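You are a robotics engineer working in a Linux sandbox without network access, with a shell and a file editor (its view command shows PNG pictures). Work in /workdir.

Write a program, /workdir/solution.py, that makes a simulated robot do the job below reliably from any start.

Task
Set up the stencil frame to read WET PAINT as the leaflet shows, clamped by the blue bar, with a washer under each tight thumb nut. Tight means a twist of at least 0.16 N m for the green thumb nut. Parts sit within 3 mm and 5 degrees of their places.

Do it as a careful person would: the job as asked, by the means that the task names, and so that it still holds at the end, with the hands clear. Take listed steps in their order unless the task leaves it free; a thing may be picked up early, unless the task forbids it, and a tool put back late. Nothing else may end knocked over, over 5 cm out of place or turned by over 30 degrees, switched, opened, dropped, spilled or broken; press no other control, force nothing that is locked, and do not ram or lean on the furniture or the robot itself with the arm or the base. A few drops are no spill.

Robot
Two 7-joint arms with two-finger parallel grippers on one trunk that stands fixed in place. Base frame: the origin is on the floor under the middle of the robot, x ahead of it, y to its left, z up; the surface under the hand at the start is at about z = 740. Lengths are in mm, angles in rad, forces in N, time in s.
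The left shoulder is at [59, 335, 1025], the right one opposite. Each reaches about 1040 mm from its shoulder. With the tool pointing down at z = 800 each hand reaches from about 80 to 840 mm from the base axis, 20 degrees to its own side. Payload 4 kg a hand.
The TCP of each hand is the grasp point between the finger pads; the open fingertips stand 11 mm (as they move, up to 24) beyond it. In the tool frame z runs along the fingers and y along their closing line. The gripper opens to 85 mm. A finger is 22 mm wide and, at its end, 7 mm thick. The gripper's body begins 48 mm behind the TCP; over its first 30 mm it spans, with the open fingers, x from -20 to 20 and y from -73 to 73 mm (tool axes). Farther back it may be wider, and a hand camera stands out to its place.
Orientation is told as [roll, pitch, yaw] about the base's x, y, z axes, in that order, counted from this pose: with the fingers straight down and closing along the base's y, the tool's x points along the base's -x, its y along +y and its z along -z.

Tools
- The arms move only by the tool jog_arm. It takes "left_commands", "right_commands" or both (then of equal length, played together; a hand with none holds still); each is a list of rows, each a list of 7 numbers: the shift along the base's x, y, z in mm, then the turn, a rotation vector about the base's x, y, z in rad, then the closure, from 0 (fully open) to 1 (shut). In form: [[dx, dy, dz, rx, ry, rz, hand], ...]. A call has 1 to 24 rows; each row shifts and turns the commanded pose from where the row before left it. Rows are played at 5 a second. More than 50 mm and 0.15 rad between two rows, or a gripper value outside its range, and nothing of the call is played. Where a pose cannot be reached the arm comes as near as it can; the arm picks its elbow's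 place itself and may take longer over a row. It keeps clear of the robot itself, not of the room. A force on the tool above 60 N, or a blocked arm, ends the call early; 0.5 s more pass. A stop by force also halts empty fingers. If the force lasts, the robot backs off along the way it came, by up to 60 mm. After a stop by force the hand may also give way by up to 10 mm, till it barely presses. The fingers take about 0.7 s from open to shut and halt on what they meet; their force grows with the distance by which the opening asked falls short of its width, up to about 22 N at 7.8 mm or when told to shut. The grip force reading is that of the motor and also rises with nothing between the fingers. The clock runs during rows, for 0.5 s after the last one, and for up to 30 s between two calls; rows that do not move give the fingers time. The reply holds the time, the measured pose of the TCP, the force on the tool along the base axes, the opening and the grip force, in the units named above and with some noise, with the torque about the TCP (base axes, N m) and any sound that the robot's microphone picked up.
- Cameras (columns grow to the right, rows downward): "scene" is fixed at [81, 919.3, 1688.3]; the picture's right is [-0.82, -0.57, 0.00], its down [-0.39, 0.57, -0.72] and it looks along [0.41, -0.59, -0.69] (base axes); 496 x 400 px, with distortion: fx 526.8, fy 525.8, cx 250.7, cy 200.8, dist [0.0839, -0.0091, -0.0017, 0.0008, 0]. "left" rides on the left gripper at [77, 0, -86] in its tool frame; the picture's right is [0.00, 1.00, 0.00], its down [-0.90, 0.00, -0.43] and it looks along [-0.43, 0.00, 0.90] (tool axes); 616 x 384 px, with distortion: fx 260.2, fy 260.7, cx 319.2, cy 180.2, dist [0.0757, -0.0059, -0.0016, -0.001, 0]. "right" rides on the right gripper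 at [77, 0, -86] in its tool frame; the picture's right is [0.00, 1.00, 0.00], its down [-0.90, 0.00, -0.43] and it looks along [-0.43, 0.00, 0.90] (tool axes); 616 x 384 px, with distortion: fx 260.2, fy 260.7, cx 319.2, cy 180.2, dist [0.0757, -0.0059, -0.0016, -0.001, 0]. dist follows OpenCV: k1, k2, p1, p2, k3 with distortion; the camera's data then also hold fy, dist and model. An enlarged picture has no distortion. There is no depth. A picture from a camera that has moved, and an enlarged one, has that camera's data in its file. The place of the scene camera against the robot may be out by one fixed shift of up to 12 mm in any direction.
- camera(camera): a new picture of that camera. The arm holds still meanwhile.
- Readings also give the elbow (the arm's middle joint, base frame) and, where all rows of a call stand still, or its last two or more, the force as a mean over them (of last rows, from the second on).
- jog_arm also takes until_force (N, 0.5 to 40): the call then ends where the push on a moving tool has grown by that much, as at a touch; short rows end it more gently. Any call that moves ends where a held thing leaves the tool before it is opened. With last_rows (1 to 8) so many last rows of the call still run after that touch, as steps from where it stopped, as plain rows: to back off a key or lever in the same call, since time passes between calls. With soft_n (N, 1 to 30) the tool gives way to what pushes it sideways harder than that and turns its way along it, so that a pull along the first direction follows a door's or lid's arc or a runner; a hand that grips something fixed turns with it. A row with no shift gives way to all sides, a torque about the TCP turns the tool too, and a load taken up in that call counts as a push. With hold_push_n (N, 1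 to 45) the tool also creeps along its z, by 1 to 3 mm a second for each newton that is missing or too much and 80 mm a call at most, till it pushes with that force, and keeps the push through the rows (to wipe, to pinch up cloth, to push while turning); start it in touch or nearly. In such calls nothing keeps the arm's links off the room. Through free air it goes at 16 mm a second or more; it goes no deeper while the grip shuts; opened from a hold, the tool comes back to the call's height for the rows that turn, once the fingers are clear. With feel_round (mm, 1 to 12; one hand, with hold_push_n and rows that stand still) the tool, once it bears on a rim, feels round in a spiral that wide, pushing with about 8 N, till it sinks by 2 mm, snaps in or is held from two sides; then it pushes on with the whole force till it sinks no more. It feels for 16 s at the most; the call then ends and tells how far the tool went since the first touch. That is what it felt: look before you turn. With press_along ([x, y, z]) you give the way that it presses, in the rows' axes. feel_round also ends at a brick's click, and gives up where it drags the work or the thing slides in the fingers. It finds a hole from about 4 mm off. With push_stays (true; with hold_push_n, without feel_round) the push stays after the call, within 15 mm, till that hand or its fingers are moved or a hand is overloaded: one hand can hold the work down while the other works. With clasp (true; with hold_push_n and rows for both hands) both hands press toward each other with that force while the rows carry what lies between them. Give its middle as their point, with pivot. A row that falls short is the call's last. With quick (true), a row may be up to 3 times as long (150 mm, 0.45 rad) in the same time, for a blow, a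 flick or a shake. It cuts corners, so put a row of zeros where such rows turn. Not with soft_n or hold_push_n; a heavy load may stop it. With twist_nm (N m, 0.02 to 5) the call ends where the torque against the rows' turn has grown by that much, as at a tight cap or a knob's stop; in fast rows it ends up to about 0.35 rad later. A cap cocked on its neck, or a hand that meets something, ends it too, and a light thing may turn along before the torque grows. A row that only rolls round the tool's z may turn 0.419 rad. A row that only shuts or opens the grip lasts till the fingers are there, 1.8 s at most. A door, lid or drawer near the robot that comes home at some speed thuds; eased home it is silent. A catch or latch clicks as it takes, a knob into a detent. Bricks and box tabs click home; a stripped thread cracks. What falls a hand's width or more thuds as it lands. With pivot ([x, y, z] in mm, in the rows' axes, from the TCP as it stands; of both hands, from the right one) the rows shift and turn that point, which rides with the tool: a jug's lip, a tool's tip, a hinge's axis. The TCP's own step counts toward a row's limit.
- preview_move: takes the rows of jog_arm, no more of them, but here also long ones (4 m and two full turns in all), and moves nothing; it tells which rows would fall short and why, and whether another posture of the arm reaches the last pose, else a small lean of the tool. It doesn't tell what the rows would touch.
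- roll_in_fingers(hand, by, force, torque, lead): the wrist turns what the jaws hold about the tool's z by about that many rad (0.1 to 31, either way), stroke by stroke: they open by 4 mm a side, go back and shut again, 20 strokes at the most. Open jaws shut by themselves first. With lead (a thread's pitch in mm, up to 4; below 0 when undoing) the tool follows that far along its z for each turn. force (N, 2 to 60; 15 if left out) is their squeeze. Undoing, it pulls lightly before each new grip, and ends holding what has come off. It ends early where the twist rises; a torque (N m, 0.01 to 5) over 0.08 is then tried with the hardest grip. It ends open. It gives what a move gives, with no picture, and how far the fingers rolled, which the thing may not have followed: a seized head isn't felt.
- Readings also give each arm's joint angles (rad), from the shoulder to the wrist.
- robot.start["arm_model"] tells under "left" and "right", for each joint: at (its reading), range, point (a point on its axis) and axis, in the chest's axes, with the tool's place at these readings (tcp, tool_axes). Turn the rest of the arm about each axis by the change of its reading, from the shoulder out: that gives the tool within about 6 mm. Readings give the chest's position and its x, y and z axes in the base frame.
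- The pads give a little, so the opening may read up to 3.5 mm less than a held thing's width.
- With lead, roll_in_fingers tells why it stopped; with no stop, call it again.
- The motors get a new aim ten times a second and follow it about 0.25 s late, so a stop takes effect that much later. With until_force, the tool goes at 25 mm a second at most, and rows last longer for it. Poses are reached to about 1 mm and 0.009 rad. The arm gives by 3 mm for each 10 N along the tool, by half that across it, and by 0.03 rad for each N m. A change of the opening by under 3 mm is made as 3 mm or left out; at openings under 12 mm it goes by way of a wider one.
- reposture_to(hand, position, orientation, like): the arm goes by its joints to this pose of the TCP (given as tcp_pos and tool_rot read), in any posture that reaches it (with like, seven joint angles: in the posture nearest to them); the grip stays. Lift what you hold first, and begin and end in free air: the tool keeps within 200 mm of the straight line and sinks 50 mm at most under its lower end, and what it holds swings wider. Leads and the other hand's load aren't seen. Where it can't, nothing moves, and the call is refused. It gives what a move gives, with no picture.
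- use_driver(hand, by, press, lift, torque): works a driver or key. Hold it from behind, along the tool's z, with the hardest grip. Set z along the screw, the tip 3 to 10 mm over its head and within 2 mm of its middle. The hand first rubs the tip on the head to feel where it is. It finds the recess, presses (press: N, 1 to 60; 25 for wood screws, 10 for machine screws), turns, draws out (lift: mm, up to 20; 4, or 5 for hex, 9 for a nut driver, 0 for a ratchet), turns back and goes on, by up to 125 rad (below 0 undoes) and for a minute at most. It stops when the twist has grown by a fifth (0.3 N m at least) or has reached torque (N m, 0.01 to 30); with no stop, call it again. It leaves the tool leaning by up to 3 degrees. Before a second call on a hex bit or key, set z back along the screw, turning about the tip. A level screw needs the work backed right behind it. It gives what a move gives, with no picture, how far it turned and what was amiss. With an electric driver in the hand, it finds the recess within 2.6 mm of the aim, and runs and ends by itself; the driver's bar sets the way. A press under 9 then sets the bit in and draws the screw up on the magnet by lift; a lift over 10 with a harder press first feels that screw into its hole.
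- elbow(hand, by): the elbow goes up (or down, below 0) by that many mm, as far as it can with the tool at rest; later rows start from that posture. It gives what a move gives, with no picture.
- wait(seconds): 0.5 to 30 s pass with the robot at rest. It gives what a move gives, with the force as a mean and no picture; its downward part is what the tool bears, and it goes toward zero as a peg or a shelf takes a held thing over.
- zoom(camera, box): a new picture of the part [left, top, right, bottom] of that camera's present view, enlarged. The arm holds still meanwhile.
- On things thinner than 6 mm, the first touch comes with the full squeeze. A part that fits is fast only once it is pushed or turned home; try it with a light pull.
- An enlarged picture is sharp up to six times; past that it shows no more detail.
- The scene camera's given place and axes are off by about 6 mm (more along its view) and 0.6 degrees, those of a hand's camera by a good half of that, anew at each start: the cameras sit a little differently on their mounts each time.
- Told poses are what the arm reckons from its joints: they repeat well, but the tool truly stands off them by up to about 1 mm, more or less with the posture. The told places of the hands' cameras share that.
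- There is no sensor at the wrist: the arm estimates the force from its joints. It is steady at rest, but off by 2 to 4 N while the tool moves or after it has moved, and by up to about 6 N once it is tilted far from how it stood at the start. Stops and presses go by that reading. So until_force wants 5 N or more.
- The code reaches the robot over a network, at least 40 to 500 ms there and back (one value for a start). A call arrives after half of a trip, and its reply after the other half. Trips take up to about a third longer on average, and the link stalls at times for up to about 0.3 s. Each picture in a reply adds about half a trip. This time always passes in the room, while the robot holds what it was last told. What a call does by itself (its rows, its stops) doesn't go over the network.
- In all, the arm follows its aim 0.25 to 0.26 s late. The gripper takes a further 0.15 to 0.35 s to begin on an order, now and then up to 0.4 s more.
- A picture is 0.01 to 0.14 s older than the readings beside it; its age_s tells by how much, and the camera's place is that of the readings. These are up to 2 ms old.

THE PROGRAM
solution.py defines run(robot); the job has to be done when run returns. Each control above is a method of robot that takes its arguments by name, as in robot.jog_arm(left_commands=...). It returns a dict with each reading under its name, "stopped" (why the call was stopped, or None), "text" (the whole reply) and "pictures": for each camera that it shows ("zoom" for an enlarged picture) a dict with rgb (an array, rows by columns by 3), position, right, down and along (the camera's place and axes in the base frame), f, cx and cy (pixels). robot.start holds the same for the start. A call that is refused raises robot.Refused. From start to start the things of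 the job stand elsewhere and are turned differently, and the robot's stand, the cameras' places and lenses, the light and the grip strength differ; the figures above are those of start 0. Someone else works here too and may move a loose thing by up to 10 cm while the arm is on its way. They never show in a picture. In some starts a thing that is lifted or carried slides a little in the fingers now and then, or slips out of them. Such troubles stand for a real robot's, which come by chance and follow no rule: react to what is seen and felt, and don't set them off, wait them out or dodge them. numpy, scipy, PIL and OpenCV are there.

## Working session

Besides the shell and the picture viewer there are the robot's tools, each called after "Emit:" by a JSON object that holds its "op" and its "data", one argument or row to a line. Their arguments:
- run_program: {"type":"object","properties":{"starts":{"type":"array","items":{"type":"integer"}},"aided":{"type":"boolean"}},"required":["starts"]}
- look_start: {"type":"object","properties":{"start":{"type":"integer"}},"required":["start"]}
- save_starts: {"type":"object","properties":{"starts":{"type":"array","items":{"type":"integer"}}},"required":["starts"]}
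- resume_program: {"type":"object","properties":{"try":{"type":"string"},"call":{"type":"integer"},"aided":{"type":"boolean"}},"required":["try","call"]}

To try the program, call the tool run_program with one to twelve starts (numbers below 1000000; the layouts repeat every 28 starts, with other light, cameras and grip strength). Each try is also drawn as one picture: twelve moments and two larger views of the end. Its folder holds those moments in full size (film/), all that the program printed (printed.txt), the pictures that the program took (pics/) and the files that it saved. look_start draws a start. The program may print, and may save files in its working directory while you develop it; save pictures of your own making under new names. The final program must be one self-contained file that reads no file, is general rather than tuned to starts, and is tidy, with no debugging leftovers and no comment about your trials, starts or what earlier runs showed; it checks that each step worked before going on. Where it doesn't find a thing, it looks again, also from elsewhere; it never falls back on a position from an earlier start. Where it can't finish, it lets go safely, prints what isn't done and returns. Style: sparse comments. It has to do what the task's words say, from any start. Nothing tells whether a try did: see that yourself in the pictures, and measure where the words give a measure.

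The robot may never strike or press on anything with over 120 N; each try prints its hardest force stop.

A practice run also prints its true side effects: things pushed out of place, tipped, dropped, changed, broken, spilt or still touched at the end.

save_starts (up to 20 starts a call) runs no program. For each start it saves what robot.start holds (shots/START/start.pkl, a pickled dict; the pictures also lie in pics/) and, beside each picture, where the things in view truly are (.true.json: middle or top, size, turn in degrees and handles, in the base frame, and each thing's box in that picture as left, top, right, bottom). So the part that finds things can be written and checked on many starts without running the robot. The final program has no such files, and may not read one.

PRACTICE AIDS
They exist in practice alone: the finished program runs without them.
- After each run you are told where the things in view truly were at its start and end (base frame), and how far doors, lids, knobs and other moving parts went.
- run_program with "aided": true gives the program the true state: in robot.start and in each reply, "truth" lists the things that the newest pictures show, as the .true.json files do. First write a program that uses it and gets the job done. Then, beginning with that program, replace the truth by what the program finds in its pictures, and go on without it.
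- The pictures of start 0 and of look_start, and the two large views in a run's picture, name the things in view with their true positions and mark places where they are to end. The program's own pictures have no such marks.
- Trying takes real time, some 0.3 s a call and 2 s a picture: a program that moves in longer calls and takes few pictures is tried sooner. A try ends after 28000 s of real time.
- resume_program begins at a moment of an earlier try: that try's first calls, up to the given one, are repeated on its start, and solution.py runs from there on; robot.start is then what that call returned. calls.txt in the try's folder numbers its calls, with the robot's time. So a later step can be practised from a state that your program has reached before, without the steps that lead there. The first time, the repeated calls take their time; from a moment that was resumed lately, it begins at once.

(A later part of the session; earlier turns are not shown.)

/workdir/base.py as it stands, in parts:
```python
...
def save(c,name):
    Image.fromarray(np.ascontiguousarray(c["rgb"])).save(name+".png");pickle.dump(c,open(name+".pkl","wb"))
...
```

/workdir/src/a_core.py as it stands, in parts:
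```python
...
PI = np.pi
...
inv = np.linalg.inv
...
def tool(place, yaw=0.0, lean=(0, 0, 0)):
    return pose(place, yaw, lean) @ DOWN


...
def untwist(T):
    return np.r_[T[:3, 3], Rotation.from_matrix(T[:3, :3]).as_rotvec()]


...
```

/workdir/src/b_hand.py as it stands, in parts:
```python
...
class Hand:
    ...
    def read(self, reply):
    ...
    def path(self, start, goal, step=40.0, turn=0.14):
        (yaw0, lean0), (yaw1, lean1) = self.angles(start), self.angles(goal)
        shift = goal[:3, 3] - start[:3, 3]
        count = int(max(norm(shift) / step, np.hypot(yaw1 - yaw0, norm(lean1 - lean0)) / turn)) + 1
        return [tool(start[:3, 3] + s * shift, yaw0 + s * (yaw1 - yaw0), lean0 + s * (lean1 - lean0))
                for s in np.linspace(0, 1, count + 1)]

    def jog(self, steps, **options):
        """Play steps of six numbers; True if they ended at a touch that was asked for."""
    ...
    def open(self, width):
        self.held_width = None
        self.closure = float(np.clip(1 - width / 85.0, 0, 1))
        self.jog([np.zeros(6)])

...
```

```bash
cd /workdir; cat t2.py; cat lay.py; cat t3.py; cat montage.py
```

```text
from base import *
from scipy.optimize import least_squares
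from scipy.ndimage import map_coordinates, gaussian_filter
L=lambda n:pickle.load(open(f"runs/008_start0/{n}.pkl","rb"))
def corr(c,m):
    R=np.array([c["right"],c["down"],c["along"]]);U,_,Vt=np.linalg.svd(R);R=U@Vt
    d=dict(c);d["position"]=c["position"]+m[:3]@R
    R2=Rot.from_rotvec(m[3:6]).as_matrix().T@R
    d["right"],d["down"],d["along"]=R2
    s=1+(m[6] if len(m)>6 else 0)
    d["f"]=c["f"]*s;d["fy"]=c.get("fy",c["f"])*s;d["cx"]=c["cx"]-.5;d["cy"]=c["cy"]-.5
    return d
def model(g):
    x,y,a,z,A,B,WA,V0,V1=g
    P=[];N=[]
    def seg(p,q,n,k):
        for t in np.linspace(0.02,0.98,k): P.append(np.array(p)*(1-t)+np.array(q)*t);N.append(n)
    seg((-A+10,B),(A-10,B),(0,1),60);seg((-A+10,-B),(A-10,-B),(0,-1),60)
    seg((A,-B+10),(A,B-10),(1,0),20);seg((-A,-B+10),(-A,B-10),(-1,0),20)
    seg((-WA+3,V1),(WA-3,V1),(0,-1),50);seg((-WA+3,V0),(WA-3,V0),(0,1),50)
    seg((WA,V0+3),(WA,V1-3),(-1,0),14);seg((-WA,V0+3),(-WA,V1-3),(1,0),14)
    P=np.array(P);N=np.array(N,float);M=np.array([[np.cos(a),np.sin(a)],[-np.sin(a),np.cos(a)]])
    return np.c_[P@M+[x,y],np.full(len(P),z)],np.c_[N@M,np.zeros(len(P))]
def search(c,img,P,N,rng):
    q=project(c,P);T=np.cross(N,[0,0,1]);t=project(c,P+0.3*T)-q;t/=np.linalg.norm(t,axis=1)[:,None]
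    n=np.c_[t[:,1],-t[:,0]];o=project(c,P+0.3*N)-q;n*=np.sign((n*o).sum(1))[:,None]
    s=np.arange(-rng-1,rng+1.01,0.5)
    X=q[:,None]+s[None,:,None]*n[:,None]
    H,W=img.shape
    ok=(X[...,0].min(1)>1)&(X[...,0].max(1)<W-2)&(X[...,1].min(1)>1)&(X[...,1].max(1)<H-2)&((P-c["position"])@c["along"]>20)
    if "dist" in c: ok&=~((q[:,1]>215)&((abs(q[:,0]-319)>80)|(q[:,1]>340))&(abs(q[:,0]-319)<125+(q[:,1]-215)*1.6))
    pr=map_coordinates(img,[X[...,1],X[...,0]],order=3,mode="nearest")
    g=pr[:,:-2]-pr[:,2:];k=np.clip(g.argmax(1),1,g.shape[1]-2);i=np.arange(len(k))
    a,b,d=g[i,k-1],g[i,k],g[i,k+1];off=s[k+1]+0.25*(a-d)/np.minimum(a-2*b+d,-1e-6)
    ok&=(b>4)&(abs(off)<rng)
    return ok,q+off[:,None]*n,n
if __name__=="__main__":
  names=["v%02d"%k for k in (0,1,2,3,4,5,6,8,10,11,12,13,14)]
  V=[L(n) for n in names];I=[gaussian_filter(v["rgb"].astype(float).mean(2),0.7) for v in V]
  for fre in (0,1):
    x=np.r_[566,131,np.radians(-94),748,209,49,169,-30,10,np.zeros(7)]
    for rng in (14,10,6,4,3,2,2):
        P,N=model(x[:9]);obs=[search(corr(v,x[9:]),i,P,N,rng) for v,i in zip(V,I)]
        def res(x,split=False):
            P,_=model(x[:9])
            r=[((project(corr(v,x[9:]),P[ok])-q[ok])*n[ok]).sum(1) for v,(ok,q,n) in zip(V,obs)]
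            return r if split else np.r_[np.concatenate(r),x[15]*(1 if fre else 1e5)]
        x=least_squares(res,x,loss="soft_l1",f_scale=0.5,x_scale="jac").x
    print(np.round(x,4),np.degrees(x[2]));print([(len(r),round(float(np.median(abs(r))),2)) for r in res(x,True)])
    if not fre: np.save("cal0.npy",x)
import json,glob,pickle,sys
import numpy as np
from PIL import Image, ImageDraw
def things(s):
    T={}
    for c in ("scene","left","right"):
        for t in json.load(open(f"shots/{s}/pics/000_{c}.true.json"))["things"]:
            T[(t["name"],tuple(t["centre"]))]=t
    return list(T.values())
if __name__=="__main__":
  S=range(14)
  M=Image.new("RGB",(4*480,4*280),"white");d=ImageDraw.Draw(M)
  for k,s in enumerate(S):
    ox,oy=(k%4)*480,(k//4)*280
    f=lambda p:(ox+240-(p[1]-100)*0.36,oy+275-(p[0]-250)*0.36)
    d.rectangle([ox,oy,ox+479,oy+279],outline="black");d.text((ox+3,oy+3),str(s),fill="black")
    d.line([f((250,0)),f((1000,0))],fill="#ddd")
    for x in (400,600,800): d.line([f((x,-500)),f((x,700))],fill="#ddd")
    for t in things(s):
        a=np.radians(t["yaw"]);u=np.array([np.cos(a),np.sin(a)]);v=np.array([-u[1],u[0]]);c=np.array(t["centre"][:2]);w,h=t["size"][0]/2,t["size"][1]/2
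        col={"stencil frame":"gray","letter stencil":"orange","blank stencil":"brown","blue clamp bar":"blue","steel washer":"black","green thumb nut":"green"}.get(t["name"],"red")
        P=[c+w*u+h*v,c-w*u+h*v,c-w*u-h*v,c+w*u-h*v]
        d.polygon([f(p) for p in P],outline=col)
        if "stencil" in t["name"]: d.line([f(P[2]),f(P[3])],fill=col,width=3)
    print(s,[(t["name"],t["centre"],t["yaw"],t["size"]) for t in things(s) if t["name"] in("stencil frame","blue clamp bar") or ("stencil" not in t["name"] and "washer" not in t["name"] and "green" not in t["name"])], len([t for t in things(s) if t["name"].endswith("stencil")]))
  M.save("/tmp/lay.png")
from t2 import *
from t1 import ortho
x=np.load("cal0.npy");m=x[9:]
fr=x[:2];fa=np.degrees(x[2])
ims=[ortho(corr(L(n),m),fr,fa,(-212,-100),(5,55),750.5,0.14) for n in ("v02_0","v04_0","v05_0","v06_0","v07_0")]
ims.append(ortho(corr(L("v03_0"),m),fr,fa,(100,212),(5,55),750.5,0.14)[:,:ims[0].shape[1]])
Image.fromarray(np.vstack([np.hstack(ims[:2]),np.hstack(ims[2:4]),np.hstack(ims[4:])])).save("/tmp/a.png")
S=[("v09_0",719,329,8),("v10_0",683,238,-83),("v11_0",685,179,-92),("v12_0",698,125,-89),("v13_0",698,48,-82),("v14_0",684,-20,-97),("v15_0",683,-99,-85),("v16_0",813,348,72)]
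ims=[ortho(corr(L(n),m),(a,b),y,(-24,24),(-44,44),742,0.2) for n,a,b,y in S]
Image.fromarray(np.hstack(ims)).save("/tmp/b.png")
import sys
from PIL import Image
def montage(files,out,cols=2,scale=1):
    ims=[Image.open(f).convert("RGB") for f in files]
    ims=[i.resize((int(i.width*scale),int(i.height*scale)),Image.LANCZOS) if scale!=1 else i for i in ims]
    w=max(i.width for i in ims);h=max(i.height for i in ims)
    rows=(len(ims)+cols-1)//cols
    M=Image.new("RGB",(w*cols,h*rows))
    for k,i in enumerate(ims): M.paste(i,((k%cols)*w,(k//cols)*h))
    M.save(out)
if __name__=="__main__":
    montage(sys.argv[4:],sys.argv[1],int(sys.argv[2]),float(sys.argv[3]))
```

```bash
cd /workdir; python lay.py > /dev/null; for s in 6 8 9; do echo == $s; tail -n 6 runs/017_start$s/calls.txt | cut -c1-600; tail -n 5 runs/017_start$s/printed.txt; done; ls runs/017_start6; python -c "
import pickle
d=pickle.load(open('shots/0/start.pkl','rb'))
print(d.keys())
import pprint; pprint.pprint(d['arm_model'])
"
```

```text
== 6
20 27.6 s zoom
21 27.9 s zoom
22 28.3 s zoom
23 28.7 s zoom
24 31.4 s jog_arm
25 32.4 s jog_arm
    R.move(tool((F[0]-50,F[1]-130,900),-PI/2));snap(R,"R2")
    ~~~~~~^^^^^^^^^^^^^^^^^^^^^^^^^^^^^^^^^^^^
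  File "solution.py", line 155, in move
    raise Trouble("the %s arm can't reach the pose" % self.name)
<run_path>.Trouble: the right arm can't reach the pose
== 8
8 7.8 s zoom
9 8.2 s zoom
10 8.8 s zoom
11 9.2 s zoom
12 12.3 s jog_arm
13 13.3 s jog_arm
    L.move(tool((F[0]-20,F[1]+30,900),PI/2));snap(L,"L3")
    ~~~~~~^^^^^^^^^^^^^^^^^^^^^^^^^^^^^^^^^^
  File "solution.py", line 155, in move
    raise Trouble("the %s arm can't reach the pose" % self.name)
<run_path>.Trouble: the left arm can't reach the pose
== 9
21 31.1 s zoom
22 31.6 s zoom
23 32.2 s zoom
24 32.7 s zoom
25 34.8 s jog_arm
26 35.8 s jog_arm
    R.move(tool((F[0]-50,F[1]-130,900),-PI/2));snap(R,"R2")
    ~~~~~~^^^^^^^^^^^^^^^^^^^^^^^^^^^^^^^^^^^^
  File "solution.py", line 155, in move
    raise Trouble("the %s arm can't reach the pose" % self.name)
<run_path>.Trouble: the right arm can't reach the pose
calls.txt
film
film.png
pics
printed.txt
solution.py
dict_keys(['stopped', 'text', 'clock', 'left_tcp_pos', 'left_tool_rot', 'left_contact_force', 'left_ft_torque', 'left_gripper_width', 'left_finger_force', 'left_joint angles', 'left_elbow', 'right_tcp_pos', 'right_tool_rot', 'right_contact_force', 'right_ft_torque', 'right_gripper_width', 'right_finger_force', 'right_joint angles', 'right_elbow', 'chest position', 'chest axes', 'pictures', 'arm_model'])
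{'left': {'at': [-0.27175, 0.43424, -0.77946, 1.40918, 0.30421, 1.42, 2.63527],
          'axis': [[0.0, 0.0, -1.0],
                   [-0.2685, 0.9633, 0.0],
                   [0.4053, 0.113, 0.9072],
                   [0.4232, 0.8564, -0.2958],
                   [0.8649, -0.4791, -0.1495],
                   [0.4846, 0.8747, 0.0005],
                   [0.0009, 0.0001, -1.0]],
          'point': [[60.0, 330.0, -128.4],
                    [58.6, 335.2, 0.0],
                    [142.1, 365.1, 190.8],
                    [224.7, 383.4, 383.6],
                    [402.3, 278.1, 354.3],
                    [493.8, 227.2, 338.5],
                    [493.9, 227.0, 171.0]],
          'range': [[-3.05433, 3.05433],
                    [-2.19911, 2.19911],
                    [-3.05433, 3.05433],
                    [0.03491, 2.53073],
                    [-3.05433, 3.05433],
                    [-2.04204, 2.04204],
                    [-3.05433, 3.05433]],
          'slides': [False, False, False, False, False, False, False],
          'tcp': [494.0, 227.0, 29.0],
          'tool_axes': [[-1.0, -0.0003, -0.0009],
                        [-0.0003, 1.0, 0.0001],
                        [0.0009, 0.0001, -1.0]]},
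 'right': {'at': [-0.6463,
                  0.66741,
                  -1.40569,
                  1.56486,
                  0.66008,
                  1.47201,
                  2.35166],
           'axis': [[0.0, 0.0, 1.0],
                    [0.6023, 0.7983, 0.0],
                    [-0.4941, 0.3728, -0.7855],
                    [-0.5195, 0.5978, 0.6105],
                    [-0.7001, -0.7074, 0.097],
                    [-0.7108, 0.7034, 0.0003],
                    [-0.001, -0.0014, 1.0]],
           'point': [[60.0, -330.0, -128.4],
                     [56.8, -334.3, 0.0],
                     [156.9, -417.8, 165.2],
                     [257.5, -492.4, 334.4],
                     [400.1, -341.2, 318.1],
                     [474.1, -266.1, 307.8],
                     [474.2, -265.7, 140.3]],
           'range': [[-3.05433, 3.05433],
                     [-2.19911, 2.19911],
                     [-3.05433, 3.05433],
                     [0.03491, 2.53073],
                     [-3.05433, 3.05433],
                     [-2.04204, 2.04204],
                     [-3.05433, 3.05433]],
           'slides': [False, False, False, False, False, False, False],
           'tcp': [474.3, -265.5, -1.7],
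           'tool_axes': [[-1.0, -0.0007, -0.001],
                         [-0.0007, 1.0, 0.0014],
                         [0.001, 0.0014, -1.0]]}}
```

View /tmp/lay.png

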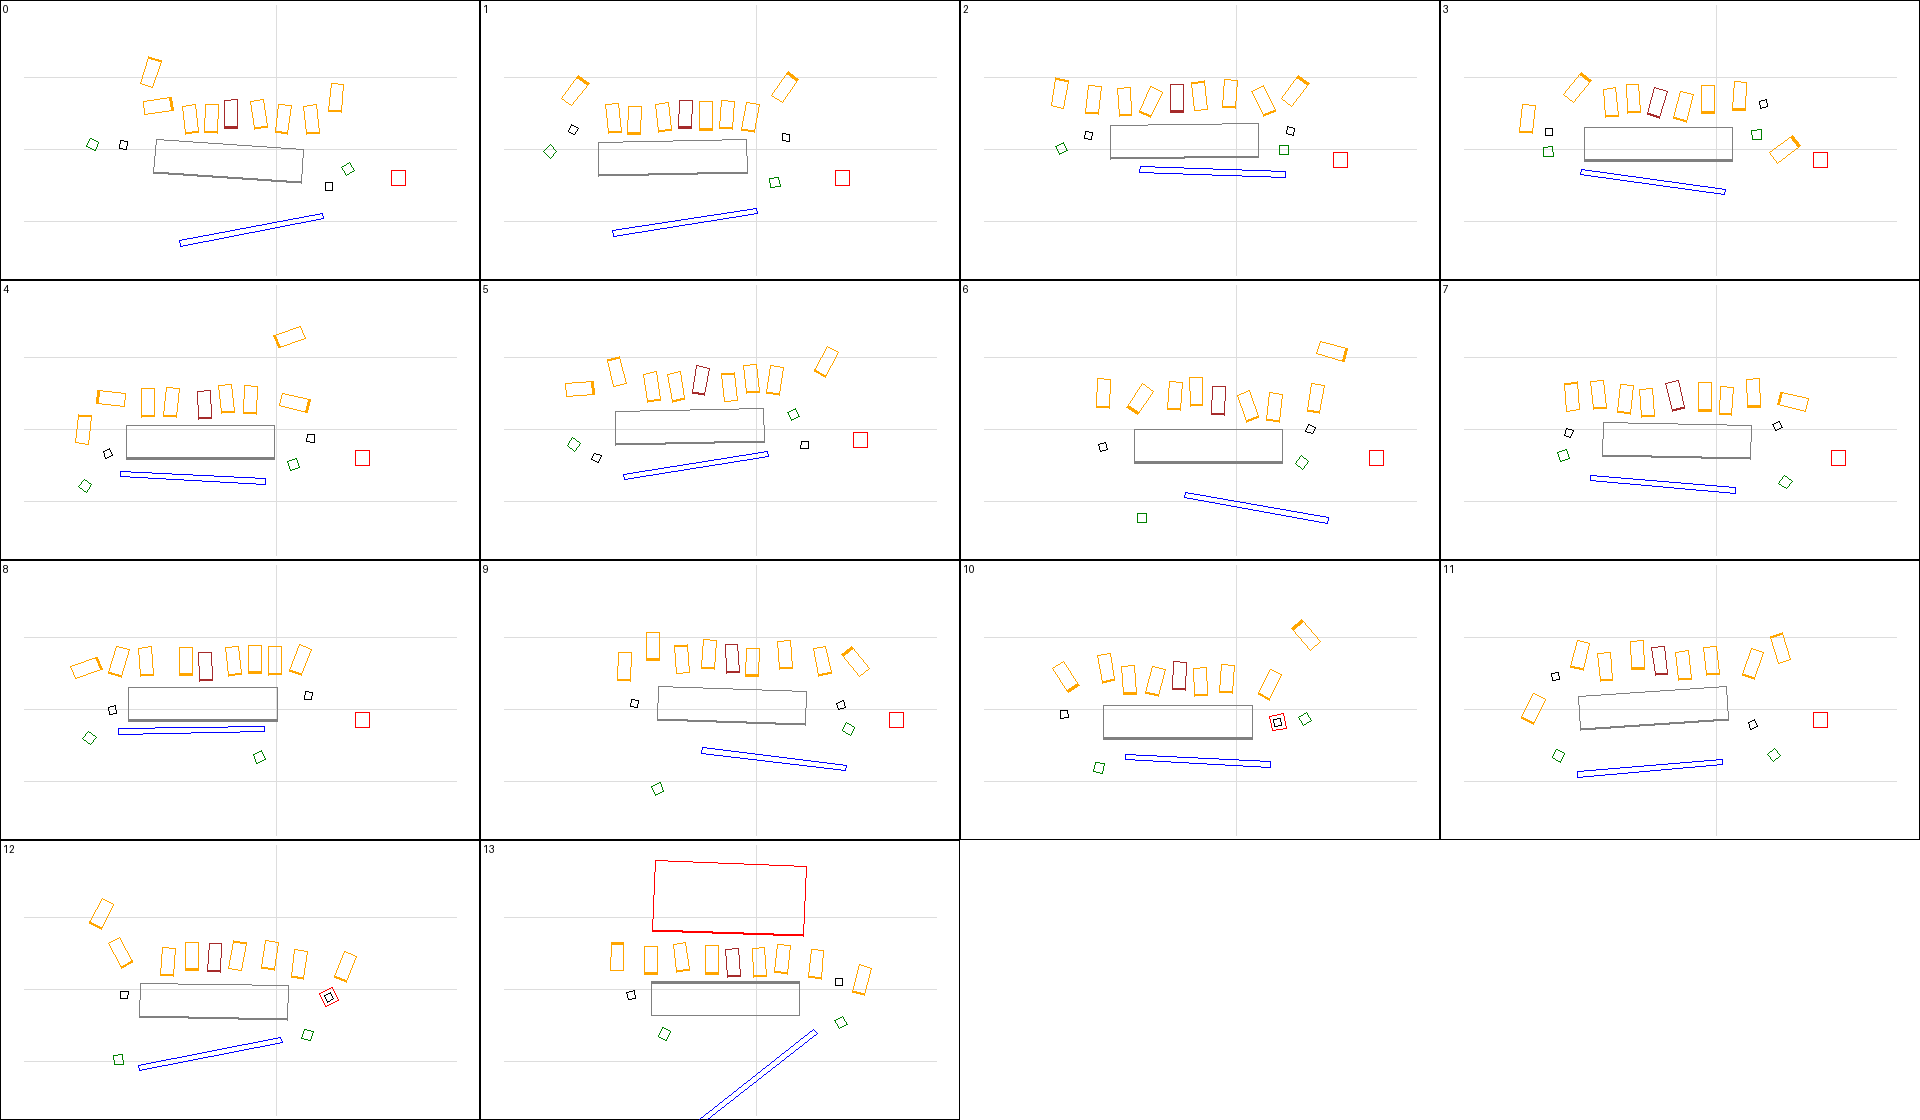

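```bash
cd /workdir; cat > /tmp/z.py <<'E'
def run(robot):
    import pickle
    s=robot.start
    r=robot.wait(seconds=0.5)
    robot.start=dict(pickle.load(open("/workdir/shots/6/start.pkl","rb")),**{k:v for k,v in r.items() if k!="arm_model"}) if False else s
    print(list(s.keys()))
    print(r["text"])
    class H(Hand):
        def __init__(self):
            self.robot,self.name,self.side=robot,"right",-1;self.closure=1;self.held_width=None;self.read(r)
    h=H()
    p=h.T[:3,3]
    goal=tool((p[0]-50,p[1]+150,900),-PI/2)
    way=h.path(h.T,goal)
    for a,b in zip(way,way[1:]):
        h.jog([np.r_[b[:3, 3] - a[:3, 3], untwist(b @ inv(a))[3:]]])
        print(h.reply["right_joint angles"],h.reply["right_tcp_pos"],h.reply["right_tool_rot"],h.reply["right_elbow"])
    print(h.reply["text"])
E
cat src/a_core.py src/b_hand.py src/c_view.py /tmp/z.py > solution.py
```

```text
(no output)
```

Emit:
{"op": "resume_program", "data": {
  "try": "017_start6",
  "call": 23
}}

```text
start 6: the program ran to its end; ended at 41 s after 11 calls; force stops 0; side effects: none; picture: runs/018_start6/film.png
truly, at the start (base frame, mm): stencil frame middle [554.0, 76.0, 761.0], turned -90.0 degrees; letter stencil middle [661.0, -106.0, 748.0], turned -96.0 degrees; letter stencil middle [693.0, 169.0, 748.0], turned -94.0 degrees; letter stencil middle [816.0, -266.0, 748.0], turned -15.0 degrees; blank stencil middle [680.0, 48.0, 748.0], turned -92.0 degrees; letter stencil middle [700.0, 368.0, 748.0], turned -93.0 degrees; letter stencil middle [687.0, -222.0, 748.0], turned -100.0 degrees; letter stencil middle [705.0, 111.0, 748.0], turned -88.0 degrees; letter stencil middle [684.0, 265.0, 748.0], turned -124.0 degrees; letter stencil middle [664.0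, -34.0, 748.0], turned -71.0 degrees; blue clamp bar middle [381.0, -56.0, 746.0], turned 80.0 degrees; steel washer middle [550.0, 369.0, 757.0], turned 108.0 degrees; steel washer middle [599.0, -207.0, 757.0], turned 70.0 degrees; green thumb nut middle [353.0, 261.0, 748.0], turned 178.0 degrees; green thumb nut middle [507.0, -184.0, 748.0], turned 141.0 degrees; orange end disc middle [520.0, -390.0, 745.0], turned 90.0 degrees
truly, at the end (base frame, mm): stencil frame middle [554.0, 76.0, 761.0], turned -90.0 degrees; letter stencil middle [661.0, -106.0, 748.0], turned -96.0 degrees; letter stencil middle [693.0, 169.0, 748.0], turned -94.0 degrees; letter stencil middle [816.0, -266.0, 748.0], turned -15.0 degrees; blank stencil middle [680.0, 48.0, 748.0], turned -92.0 degrees; letter stencil middle [700.0, 368.0, 748.0], turned -93.0 degrees; letter stencil middle [687.0, -222.0, 748.0], turned -100.0 degrees; letter stencil middle [705.0, 111.0, 748.0], turned -88.0 degrees; letter stencil middle [684.0, 265.0, 748.0], turned -124.0 degrees; letter stencil middle [664.0, -34.0, 748.0], turned -71.0 degrees; blue clamp bar middle [381.0, -56.0, 746.0], turned 80.0 degrees; steel washer middle [550.0, 369.0, 757.0], turned 108.0 degrees; steel washer middle [599.0, -207.0, 757.0], turned 70.0 degrees; green thumb nut middle [353.0, 261.0, 748.0], turned 178.0 degrees; green thumb nut middle [507.0, -184.0, 748.0], turned 141.0 degrees; washer rest middle [599.0, -207.0, 748.0], turned -110.0 degrees
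act_force: [1.7, -1.8, 0.8]
right_mean force: [1.64, -1.94, 0.83]
right_ft_torque: [0.35, 0.11, 0.05]
right_gripper_width: 0.0
right_finger_force: 26.4
right_joint angles: [1.22, 0.785, 1.504, 1.909, -1.077, 0.955, -2.831]
right_elbow: [174.0, -50.1, 1317.9]
chest position: [0.1, 0.1, 1024.7]
chest axes: [[1.0, 0.0, 0.0], [0.0, 1.0, 0.0], [0.0, 0.0, 1.0]]
[1.232, 0.824, 1.517, 1.873, -1.063, 1.023, -3.007] [548.9, -189.0, 936.1] [0.17, -0.32, -0.503] [174.9, -38.0, 1306.1]
[1.232, 1.063, 1.751, 1.834, -1.234, 1.34, -3.061] [544.4, -173.5, 932.4] [0.183, -0.265, -0.621] [195.1, 15.1, 1224.0]
[1.096, 1.454, 2.169, 1.813, -1.511, 1.895, -3.061] [541.6, -166.3, 930.0] [0.187, -0.239, -0.679] [265.1, 34.9, 1069.0]
[1.096, 1.452, 2.169, 1.813, -1.511, 1.895, -3.061] [541.6, -166.3, 930.2] [0.187, -0.239, -0.679] [265.1, 34.9, 1069.0]
[1.096, 1.454, 2.169, 1.813, -1.511, 1.895, -3.061] [541.6, -166.3, 930.1] [0.187, -0.239, -0.679] [265.1, 34.9, 1069.0]
[1.096, 1.452, 2.169, 1.813, -1.511, 1.895, -3.061] [541.6, -166.3, 930.1] [0.187, -0.239, -0.679] [265.1, 34.9, 1069.0]
[1.096, 1.452, 2.169, 1.813, -1.511, 1.895, -3.061] [541.6, -166.3, 930.1] [0.187, -0.239, -0.679] [265.1, 34.9, 1069.0]
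[1.096, 1.452, 2.169, 1.813, -1.511, 1.895, -3.061] [541.6, -166.3, 930.1] [0.187, -0.239, -0.679] [265.1, 34.9, 1069.0]
[1.096, 1.452, 2.169, 1.813, -1.511, 1.895, -3.061] [541.6, -166.3, 930.1] [0.187, -0.239, -0.679] [265.1, 34.9, 1069.0]
[1.096, 1.452, 2.169, 1.813, -1.511, 1.895, -3.061] [541.6, -166.3, 930.1] [0.187, -0.239, -0.679] [265.1, 34.9, 1069.0]
clock: 40.9
left_tcp_pos: [400.2, 451.3, 998.2]
left_tool_rot: [-0.002, -0.004, 1.578]
left_contact_force: [0.3, 1.1, 0.2]
left_ft_torque: [-0.27, 0.07, -0.01]
left_gripper_width: 0.0
left_finger_force: 21.1
left_joint angles: [-0.223, 0.176, 0.143, 1.826, -0.024, 1.14, 1.939]
left_elbow: [131.9, 352.1, 1438.9]
right_tcp_pos: [541.6, -166.3, 930.1]
right_tool_rot: [0.187, -0.239, -0.679]
right_contact_force: [-0.1, -1.1, -0.2]
right_ft_torque: [0.17, -0.1, 0.11]
right_gripper_width: 0.0
right_finger_force: 26.8
right_joint angles: [1.096, 1.452, 2.169, 1.813, -1.511, 1.895, -3.061]
right_elbow: [265.1, 34.9, 1069.0]
right hand out of reach, approached as far as the arm can: row 1 (row 1: joint 7 at its end (1 is at the shoulder); short by 16.0 mm and 0.122 rad)
right joints allow a turn about the tool's z of: [0.0, -6.109]
chest position: [0.1, 0.1, 1024.7]
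chest axes: [[1.0, 0.0, 0.0], [0.0, 1.0, 0.0], [0.0, 0.0, 1.0]]
```

```bash
cd /workdir; python -c "
import pickle
for s in range(14):
    d=pickle.load(open(f'shots/{s}/start.pkl','rb'))
    print(s,[ (d[h+'_joint angles'],d[h+'_tcp_pos'],d[h+'_tool_rot']) for h in ('left','right')], d['chest position'])
"; head -30 runs/017_start8/calls.txt
```

```text
0 [([-0.272, 0.435, -0.78, 1.408, 0.304, 1.421, 2.635], [493.9, 227.3, 1054.0], [0.0, 0.0, 0.0]), ([-0.646, 0.667, -1.405, 1.566, 0.66, 1.471, 2.351], [474.3, -265.5, 1023.0], [0.002, -0.002, 0.002])] [-0.1, 0.1, 1024.9]
1 [([-0.056, 0.33, -0.368, 1.419, 0.119, 1.415, 2.827], [486.9, 241.7, 1066.2], [0.0, 0.0, 0.001]), ([-0.182, 0.557, -0.817, 1.436, 0.408, 1.323, 2.482], [511.7, -184.0, 1000.4], [0.002, -0.002, 0.0])] [-0.2, 0.1, 1024.7]
2 [([-0.267, 0.435, -0.78, 1.401, 0.305, 1.424, 2.634], [495.3, 225.0, 1055.8], [-0.002, -0.003, 0.0]), ([-0.473, 0.597, -0.995, 1.51, 0.51, 1.312, 2.569], [515.5, -272.8, 989.1], [0.0, 0.0, 0.002])] [0.1, -0.0, 1024.9]
3 [([-0.024, 0.23, -0.527, 1.499, 0.115, 1.442, 2.635], [422.4, 181.8, 1085.7], [0.0, 0.002, 0.002]), ([-0.464, 0.55, -1.04, 1.592, 0.489, 1.285, 2.487], [485.2, -244.8, 991.0], [0.0, 0.0, 0.0])] [0.0, 0.1, 1024.6]
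4 [([-0.429, 0.641, -0.906, 1.417, 0.506, 1.326, 2.639], [547.2, 287.9, 982.6], [0.0, 0.0, 0.002]), ([-0.3, 0.552, -0.969, 1.415, 0.454, 1.408, 2.471], [503.8, -203.5, 1028.6], [0.0, 0.0, 0.0])] [0.1, 0.0, 1024.9]
5 [([-0.157, 0.414, -0.595, 1.452, 0.232, 1.349, 2.69], [495.8, 223.0, 1034.2], [0.0, 0.0, 0.001]), ([-0.438, 0.569, -1.093, 1.51, 0.51, 1.374, 2.452], [492.4, -230.6, 1014.2], [0.0, -0.002, 0.0])] [-0.0, -0.1, 1024.9]
6 [([-0.049, 0.501, -0.6, 1.4, 0.284, 1.328, 2.58], [513.6, 178.1, 1012.2], [0.0, 0.0, 0.0]), ([0.494, 0.44, 0.902, 1.562, -0.353, 1.311, -2.688], [501.0, -377.3, 1011.4], [0.0, -0.002, 0.0])] [0.1, 0.1, 1024.7]
7 [([-0.082, 0.508, -0.677, 1.353, 0.314, 1.389, 2.555], [513.5, 176.0, 1030.1], [0.0, 0.0, -0.004]), ([-0.41, 0.569, -1.009, 1.583, 0.499, 1.267, 2.463], [491.6, -232.4, 982.2], [0.0, -0.002, 0.0])] [-0.0, 0.1, 1024.8]
8 [([0.529, 0.518, 0.843, 1.487, -0.393, 1.312, -2.793], [534.6, 327.3, 996.0], [-0.002, -0.002, 0.0]), ([-0.119, 0.571, -0.773, 1.407, 0.4, 1.325, 2.471], [516.3, -168.3, 997.9], [0.0, 0.0, 0.002])] [-0.1, -0.2, 1024.9]
9 [([0.113, 0.325, -0.513, 1.415, 0.159, 1.443, 2.517], [439.7, 133.4, 1075.9], [0.0, 0.0, 0.0]), ([0.604, 0.721, 1.234, 1.473, -0.681, 1.426, -2.496], [549.0, -359.9, 978.5], [0.0, 0.0, 0.0])] [0.1, -0.1, 1024.7]
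10 [([-0.173, 0.588, -0.824, 1.47, 0.44, 1.274, 2.447], [513.1, 178.9, 978.8], [0.0, -0.002, 0.0]), ([-0.037, 0.358, -0.721, 1.459, 0.236, 1.414, 2.452], [438.4, -139.2, 1063.5], [0.0, 0.0, 0.0])] [-0.1, -0.0, 1024.9]
11 [([0.054, 0.246, -0.454, 1.52, 0.108, 1.401, 2.627], [426.2, 172.2, 1071.4], [0.0, 0.0, 0.0]), ([-0.487, 0.536, -1.084, 1.545, 0.482, 1.349, 2.498], [484.4, -246.5, 1014.5], [0.0, -0.002, 0.0])] [0.1, 0.1, 1024.7]
12 [([-0.093, 0.396, -0.503, 1.436, 0.192, 1.358, 2.724], [497.0, 220.1, 1039.5], [0.0, 0.0, 0.0]), ([-0.241, 0.553, -0.878, 1.45, 0.429, 1.337, 2.48], [506.8, -195.9, 1005.8], [0.0, 0.0, 0.0])] [0.1, -0.1, 1024.9]
13 [([0.204, 0.623, -0.496, 1.213, 0.288, 1.374, 2.466], [536.3, 89.1, 998.8], [0.0, 0.0, 0.0]), ([-0.641, 0.529, -1.311, 1.422, 0.511, 1.569, 2.512], [470.8, -271.4, 1084.8], [0.0, -0.002, 0.003])] [0.0, 0.1, 1024.7]
1 1.9 s jog_arm
2 3.6 s jog_arm
3 3.9 s camera
4 4.4 s zoom
5 4.9 s zoom
6 7.0 s jog_arm
7 7.4 s camera
8 7.8 s zoom
9 8.2 s zoom
10 8.8 s zoom
11 9.2 s zoom
12 12.3 s jog_arm
13 13.3 s jog_arm
```

```bash
cd /workdir; cat > dat.py <<'E'
import pickle,numpy as np
from PIL import Image
STARTS=[0,1,2,3,4,5,10,11,12,13]
def load(s):
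    return pickle.load(open(f"runs/{'016' if s==0 else '017'}_start{s}/data.pkl","rb"))
def tile(ims,cols,out="/tmp/a.png",scale=1):
    ims=[np.asarray(i) for i in ims];ims=[np.dstack([i]*3) if i.ndim==2 else i for i in ims]
    h=max(i.shape[0] for i in ims);w=max(i.shape[1] for i in ims);rows=-(-len(ims)//cols)
    M=np.zeros((rows*h,cols*w,3),np.uint8)
    for k,i in enumerate(ims): M[k//cols*h:k//cols*h+i.shape[0],k%cols*w:k%cols*w+i.shape[1]]=np.clip(i,0,255)
    im=Image.fromarray(M)
    if scale!=1: im=im.resize((int(im.width*scale),int(im.height*scale)),Image.LANCZOS)
    im.save(out)
E
python -c "
from dat import *
ims=[]
for s in STARTS[:9]:
    d,t=load(s); ims.append([p for tag,h,w,p in d if tag=='L1'][0]['rgb'])
tile(ims,3)
"
```

```text
(no output)
```

View /tmp/a.png

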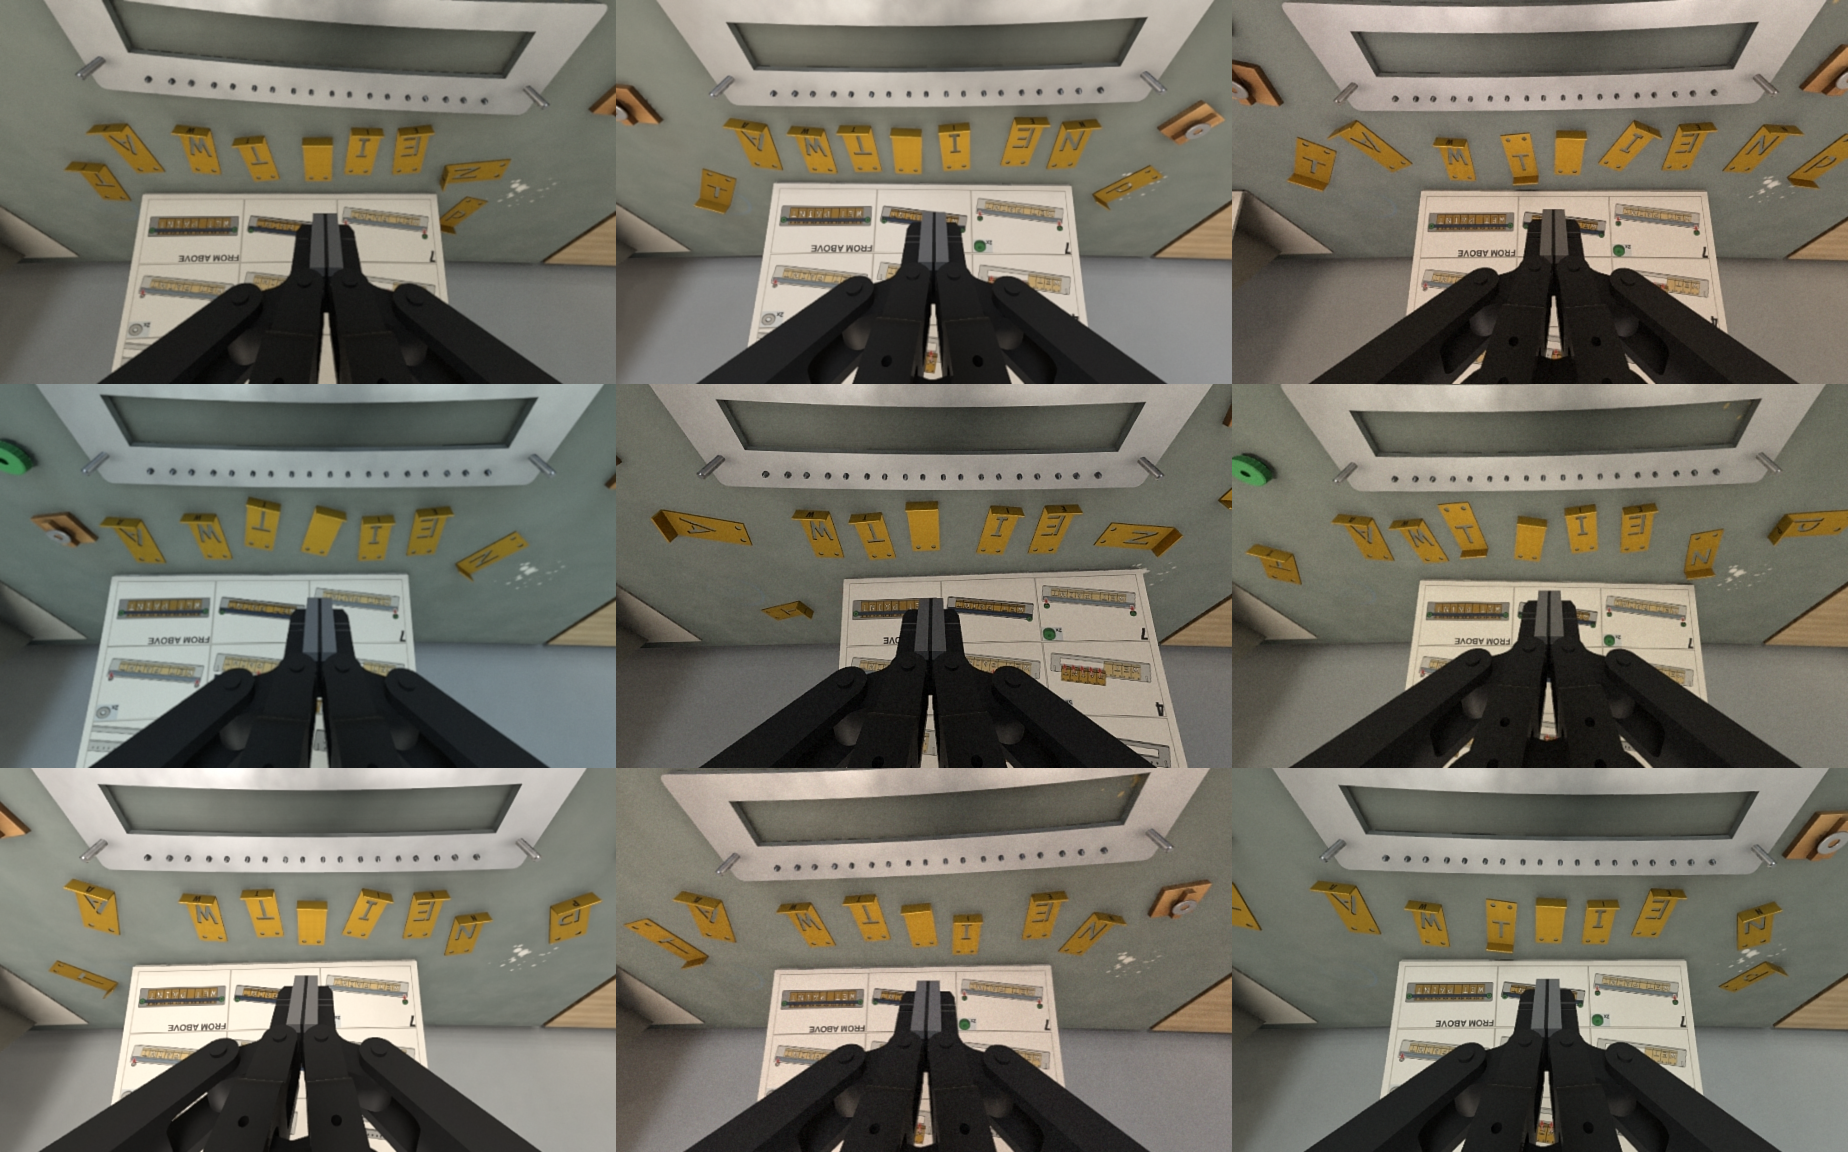

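```bash
cd /workdir; ls runs/010_start0 runs/011_start0 runs/008_start0 | tr '\n' ' '; python -c "
from dat import *
L=lambda n:pickle.load(open('runs/'+n+'.pkl','rb'))['rgb']
tile([L('010_start0/'+n) for n in ('pre','hover','seat')]+[L('011_start0/'+n) for n in ('barhover','washer','nut')],3)
"
```

```text
runs/008_start0: calls.txt film film.png g025.pkl g025.png g050.pkl g050.png g075.pkl g075.png g085.pkl g085.png g090.pkl g090.png g095.pkl g095.png g100.pkl g100.png pics printed.txt solution.py v00.pkl v00.png v00_0.pkl v00_0.png v00_1.pkl v00_1.png v01.pkl v01.png v02.pkl v02.png v02_0.pkl v02_0.png v03.pkl v03.png v03_0.pkl v03_0.png v04.pkl v04.png v04_0.pkl v04_0.png v05.pkl v05.png v05_0.pkl v05_0.png v06.pkl v06.png v06_0.pkl v06_0.png v07.pkl v07.png v07_0.pkl v07_0.png v08.pkl v08.png v09.pkl v09.png v09_0.pkl v09_0.png v10.pkl v10.png v10_0.pkl v10_0.png v11.pkl v11.png v11_0.pkl v11_0.png v12.pkl v12.png v12_0.pkl v12_0.png v13.pkl v13.png v13_0.pkl v13_0.png v14.pkl v14.png v14_0.pkl v14_0.png v15.pkl v15.png v15_0.pkl v15_0.png v16.pkl v16.png v16_0.pkl v16_0.png v17.pkl v17.png v17_0.pkl v17_0.png  runs/010_start0: barlift.pkl barlift.png barpre.pkl barpre.png calls.txt film film.png half.pkl half.png half_z.pkl half_z.png hover.pkl hover.png hover_z.pkl hover_z.png lift.pkl lift.png lift_z.pkl lift_z.png open.pkl open.png open_z.pkl open_z.png pics pre.pkl pre.png printed.txt seat.pkl seat.png seat_z.pkl seat_z.png shut.pkl shut.png shut_z.pkl shut_z.png solution.py  runs/011_start0: bardown.pkl bardown.png barhover.pkl barhover.png calls.txt film film.png ndown.pkl ndown.png ndown_z.pkl ndown_z.png nhover.pkl nhover.png nhover_z.pkl nhover_z.png npre.pkl npre.png npre_z.pkl npre_z.png pics printed.txt rview.pkl rview.png rview2.pkl rview2.png rview2_z.pkl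 rview2_z.png rview_z.pkl rview_z.png solution.py wdown.pkl wdown.png wdown_z.pkl wdown_z.png whover.pkl whover.png whover_z.pkl whover_z.png wlift.pkl wlift.png wlift_z.pkl wlift_z.png wopen.pkl wopen.png wopen_z.pkl wopen_z.png wpre.pkl wpre.png wpre_z.pkl wpre_z.png wshut.pkl wshut.png wshut_z.pkl wshut_z.png Traceback (most recent call last):
  File "<string>", line 4, in <module>
    tile([L('010_start0/'+n) for n in ('pre','hover','seat')]+[L('011_start0/'+n) for n in ('barhover','washer','nut')],3)
                                                               ~^^^^^^^^^^^^^^^^^
  File "<string>", line 3, in <lambda>
    L=lambda n:pickle.load(open('runs/'+n+'.pkl','rb'))['rgb']
                           ~~~~^^^^^^^^^^^^^^^^^^^^^^^
FileNotFoundError: [Errno 2] No such file or directory: 'runs/011_start0/washer.pkl'
```

View /tmp/a.png

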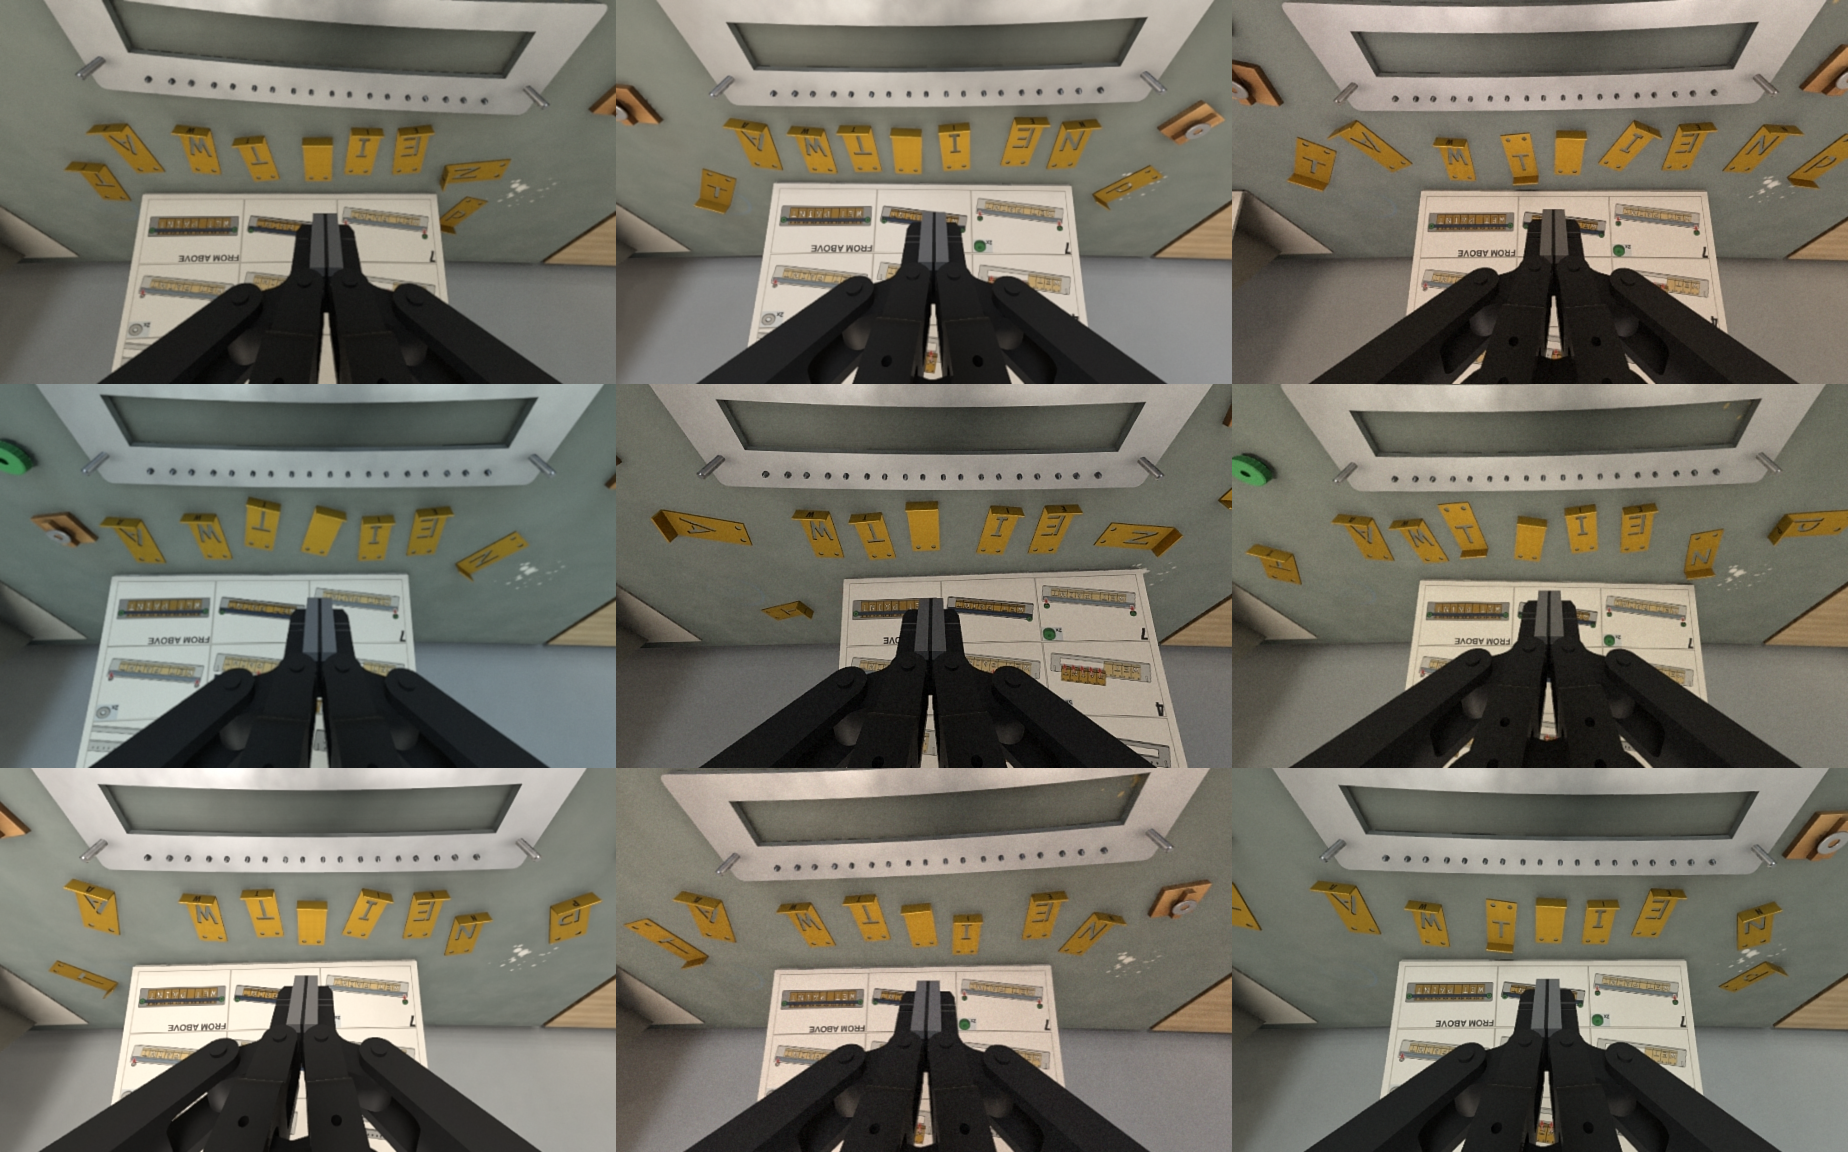

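```bash
cd /workdir; python -c "
from dat import *
L=lambda n:pickle.load(open('runs/'+n+'.pkl','rb'))['rgb']
tile([L('010_start0/'+n) for n in ('pre','hover','seat','seat_z')]+[L('011_start0/'+n) for n in ('barhover','rview_z','wpre','whover','whover_z','npre','nhover','nhover_z')],3)
" && echo ok
```

```text
ok
```

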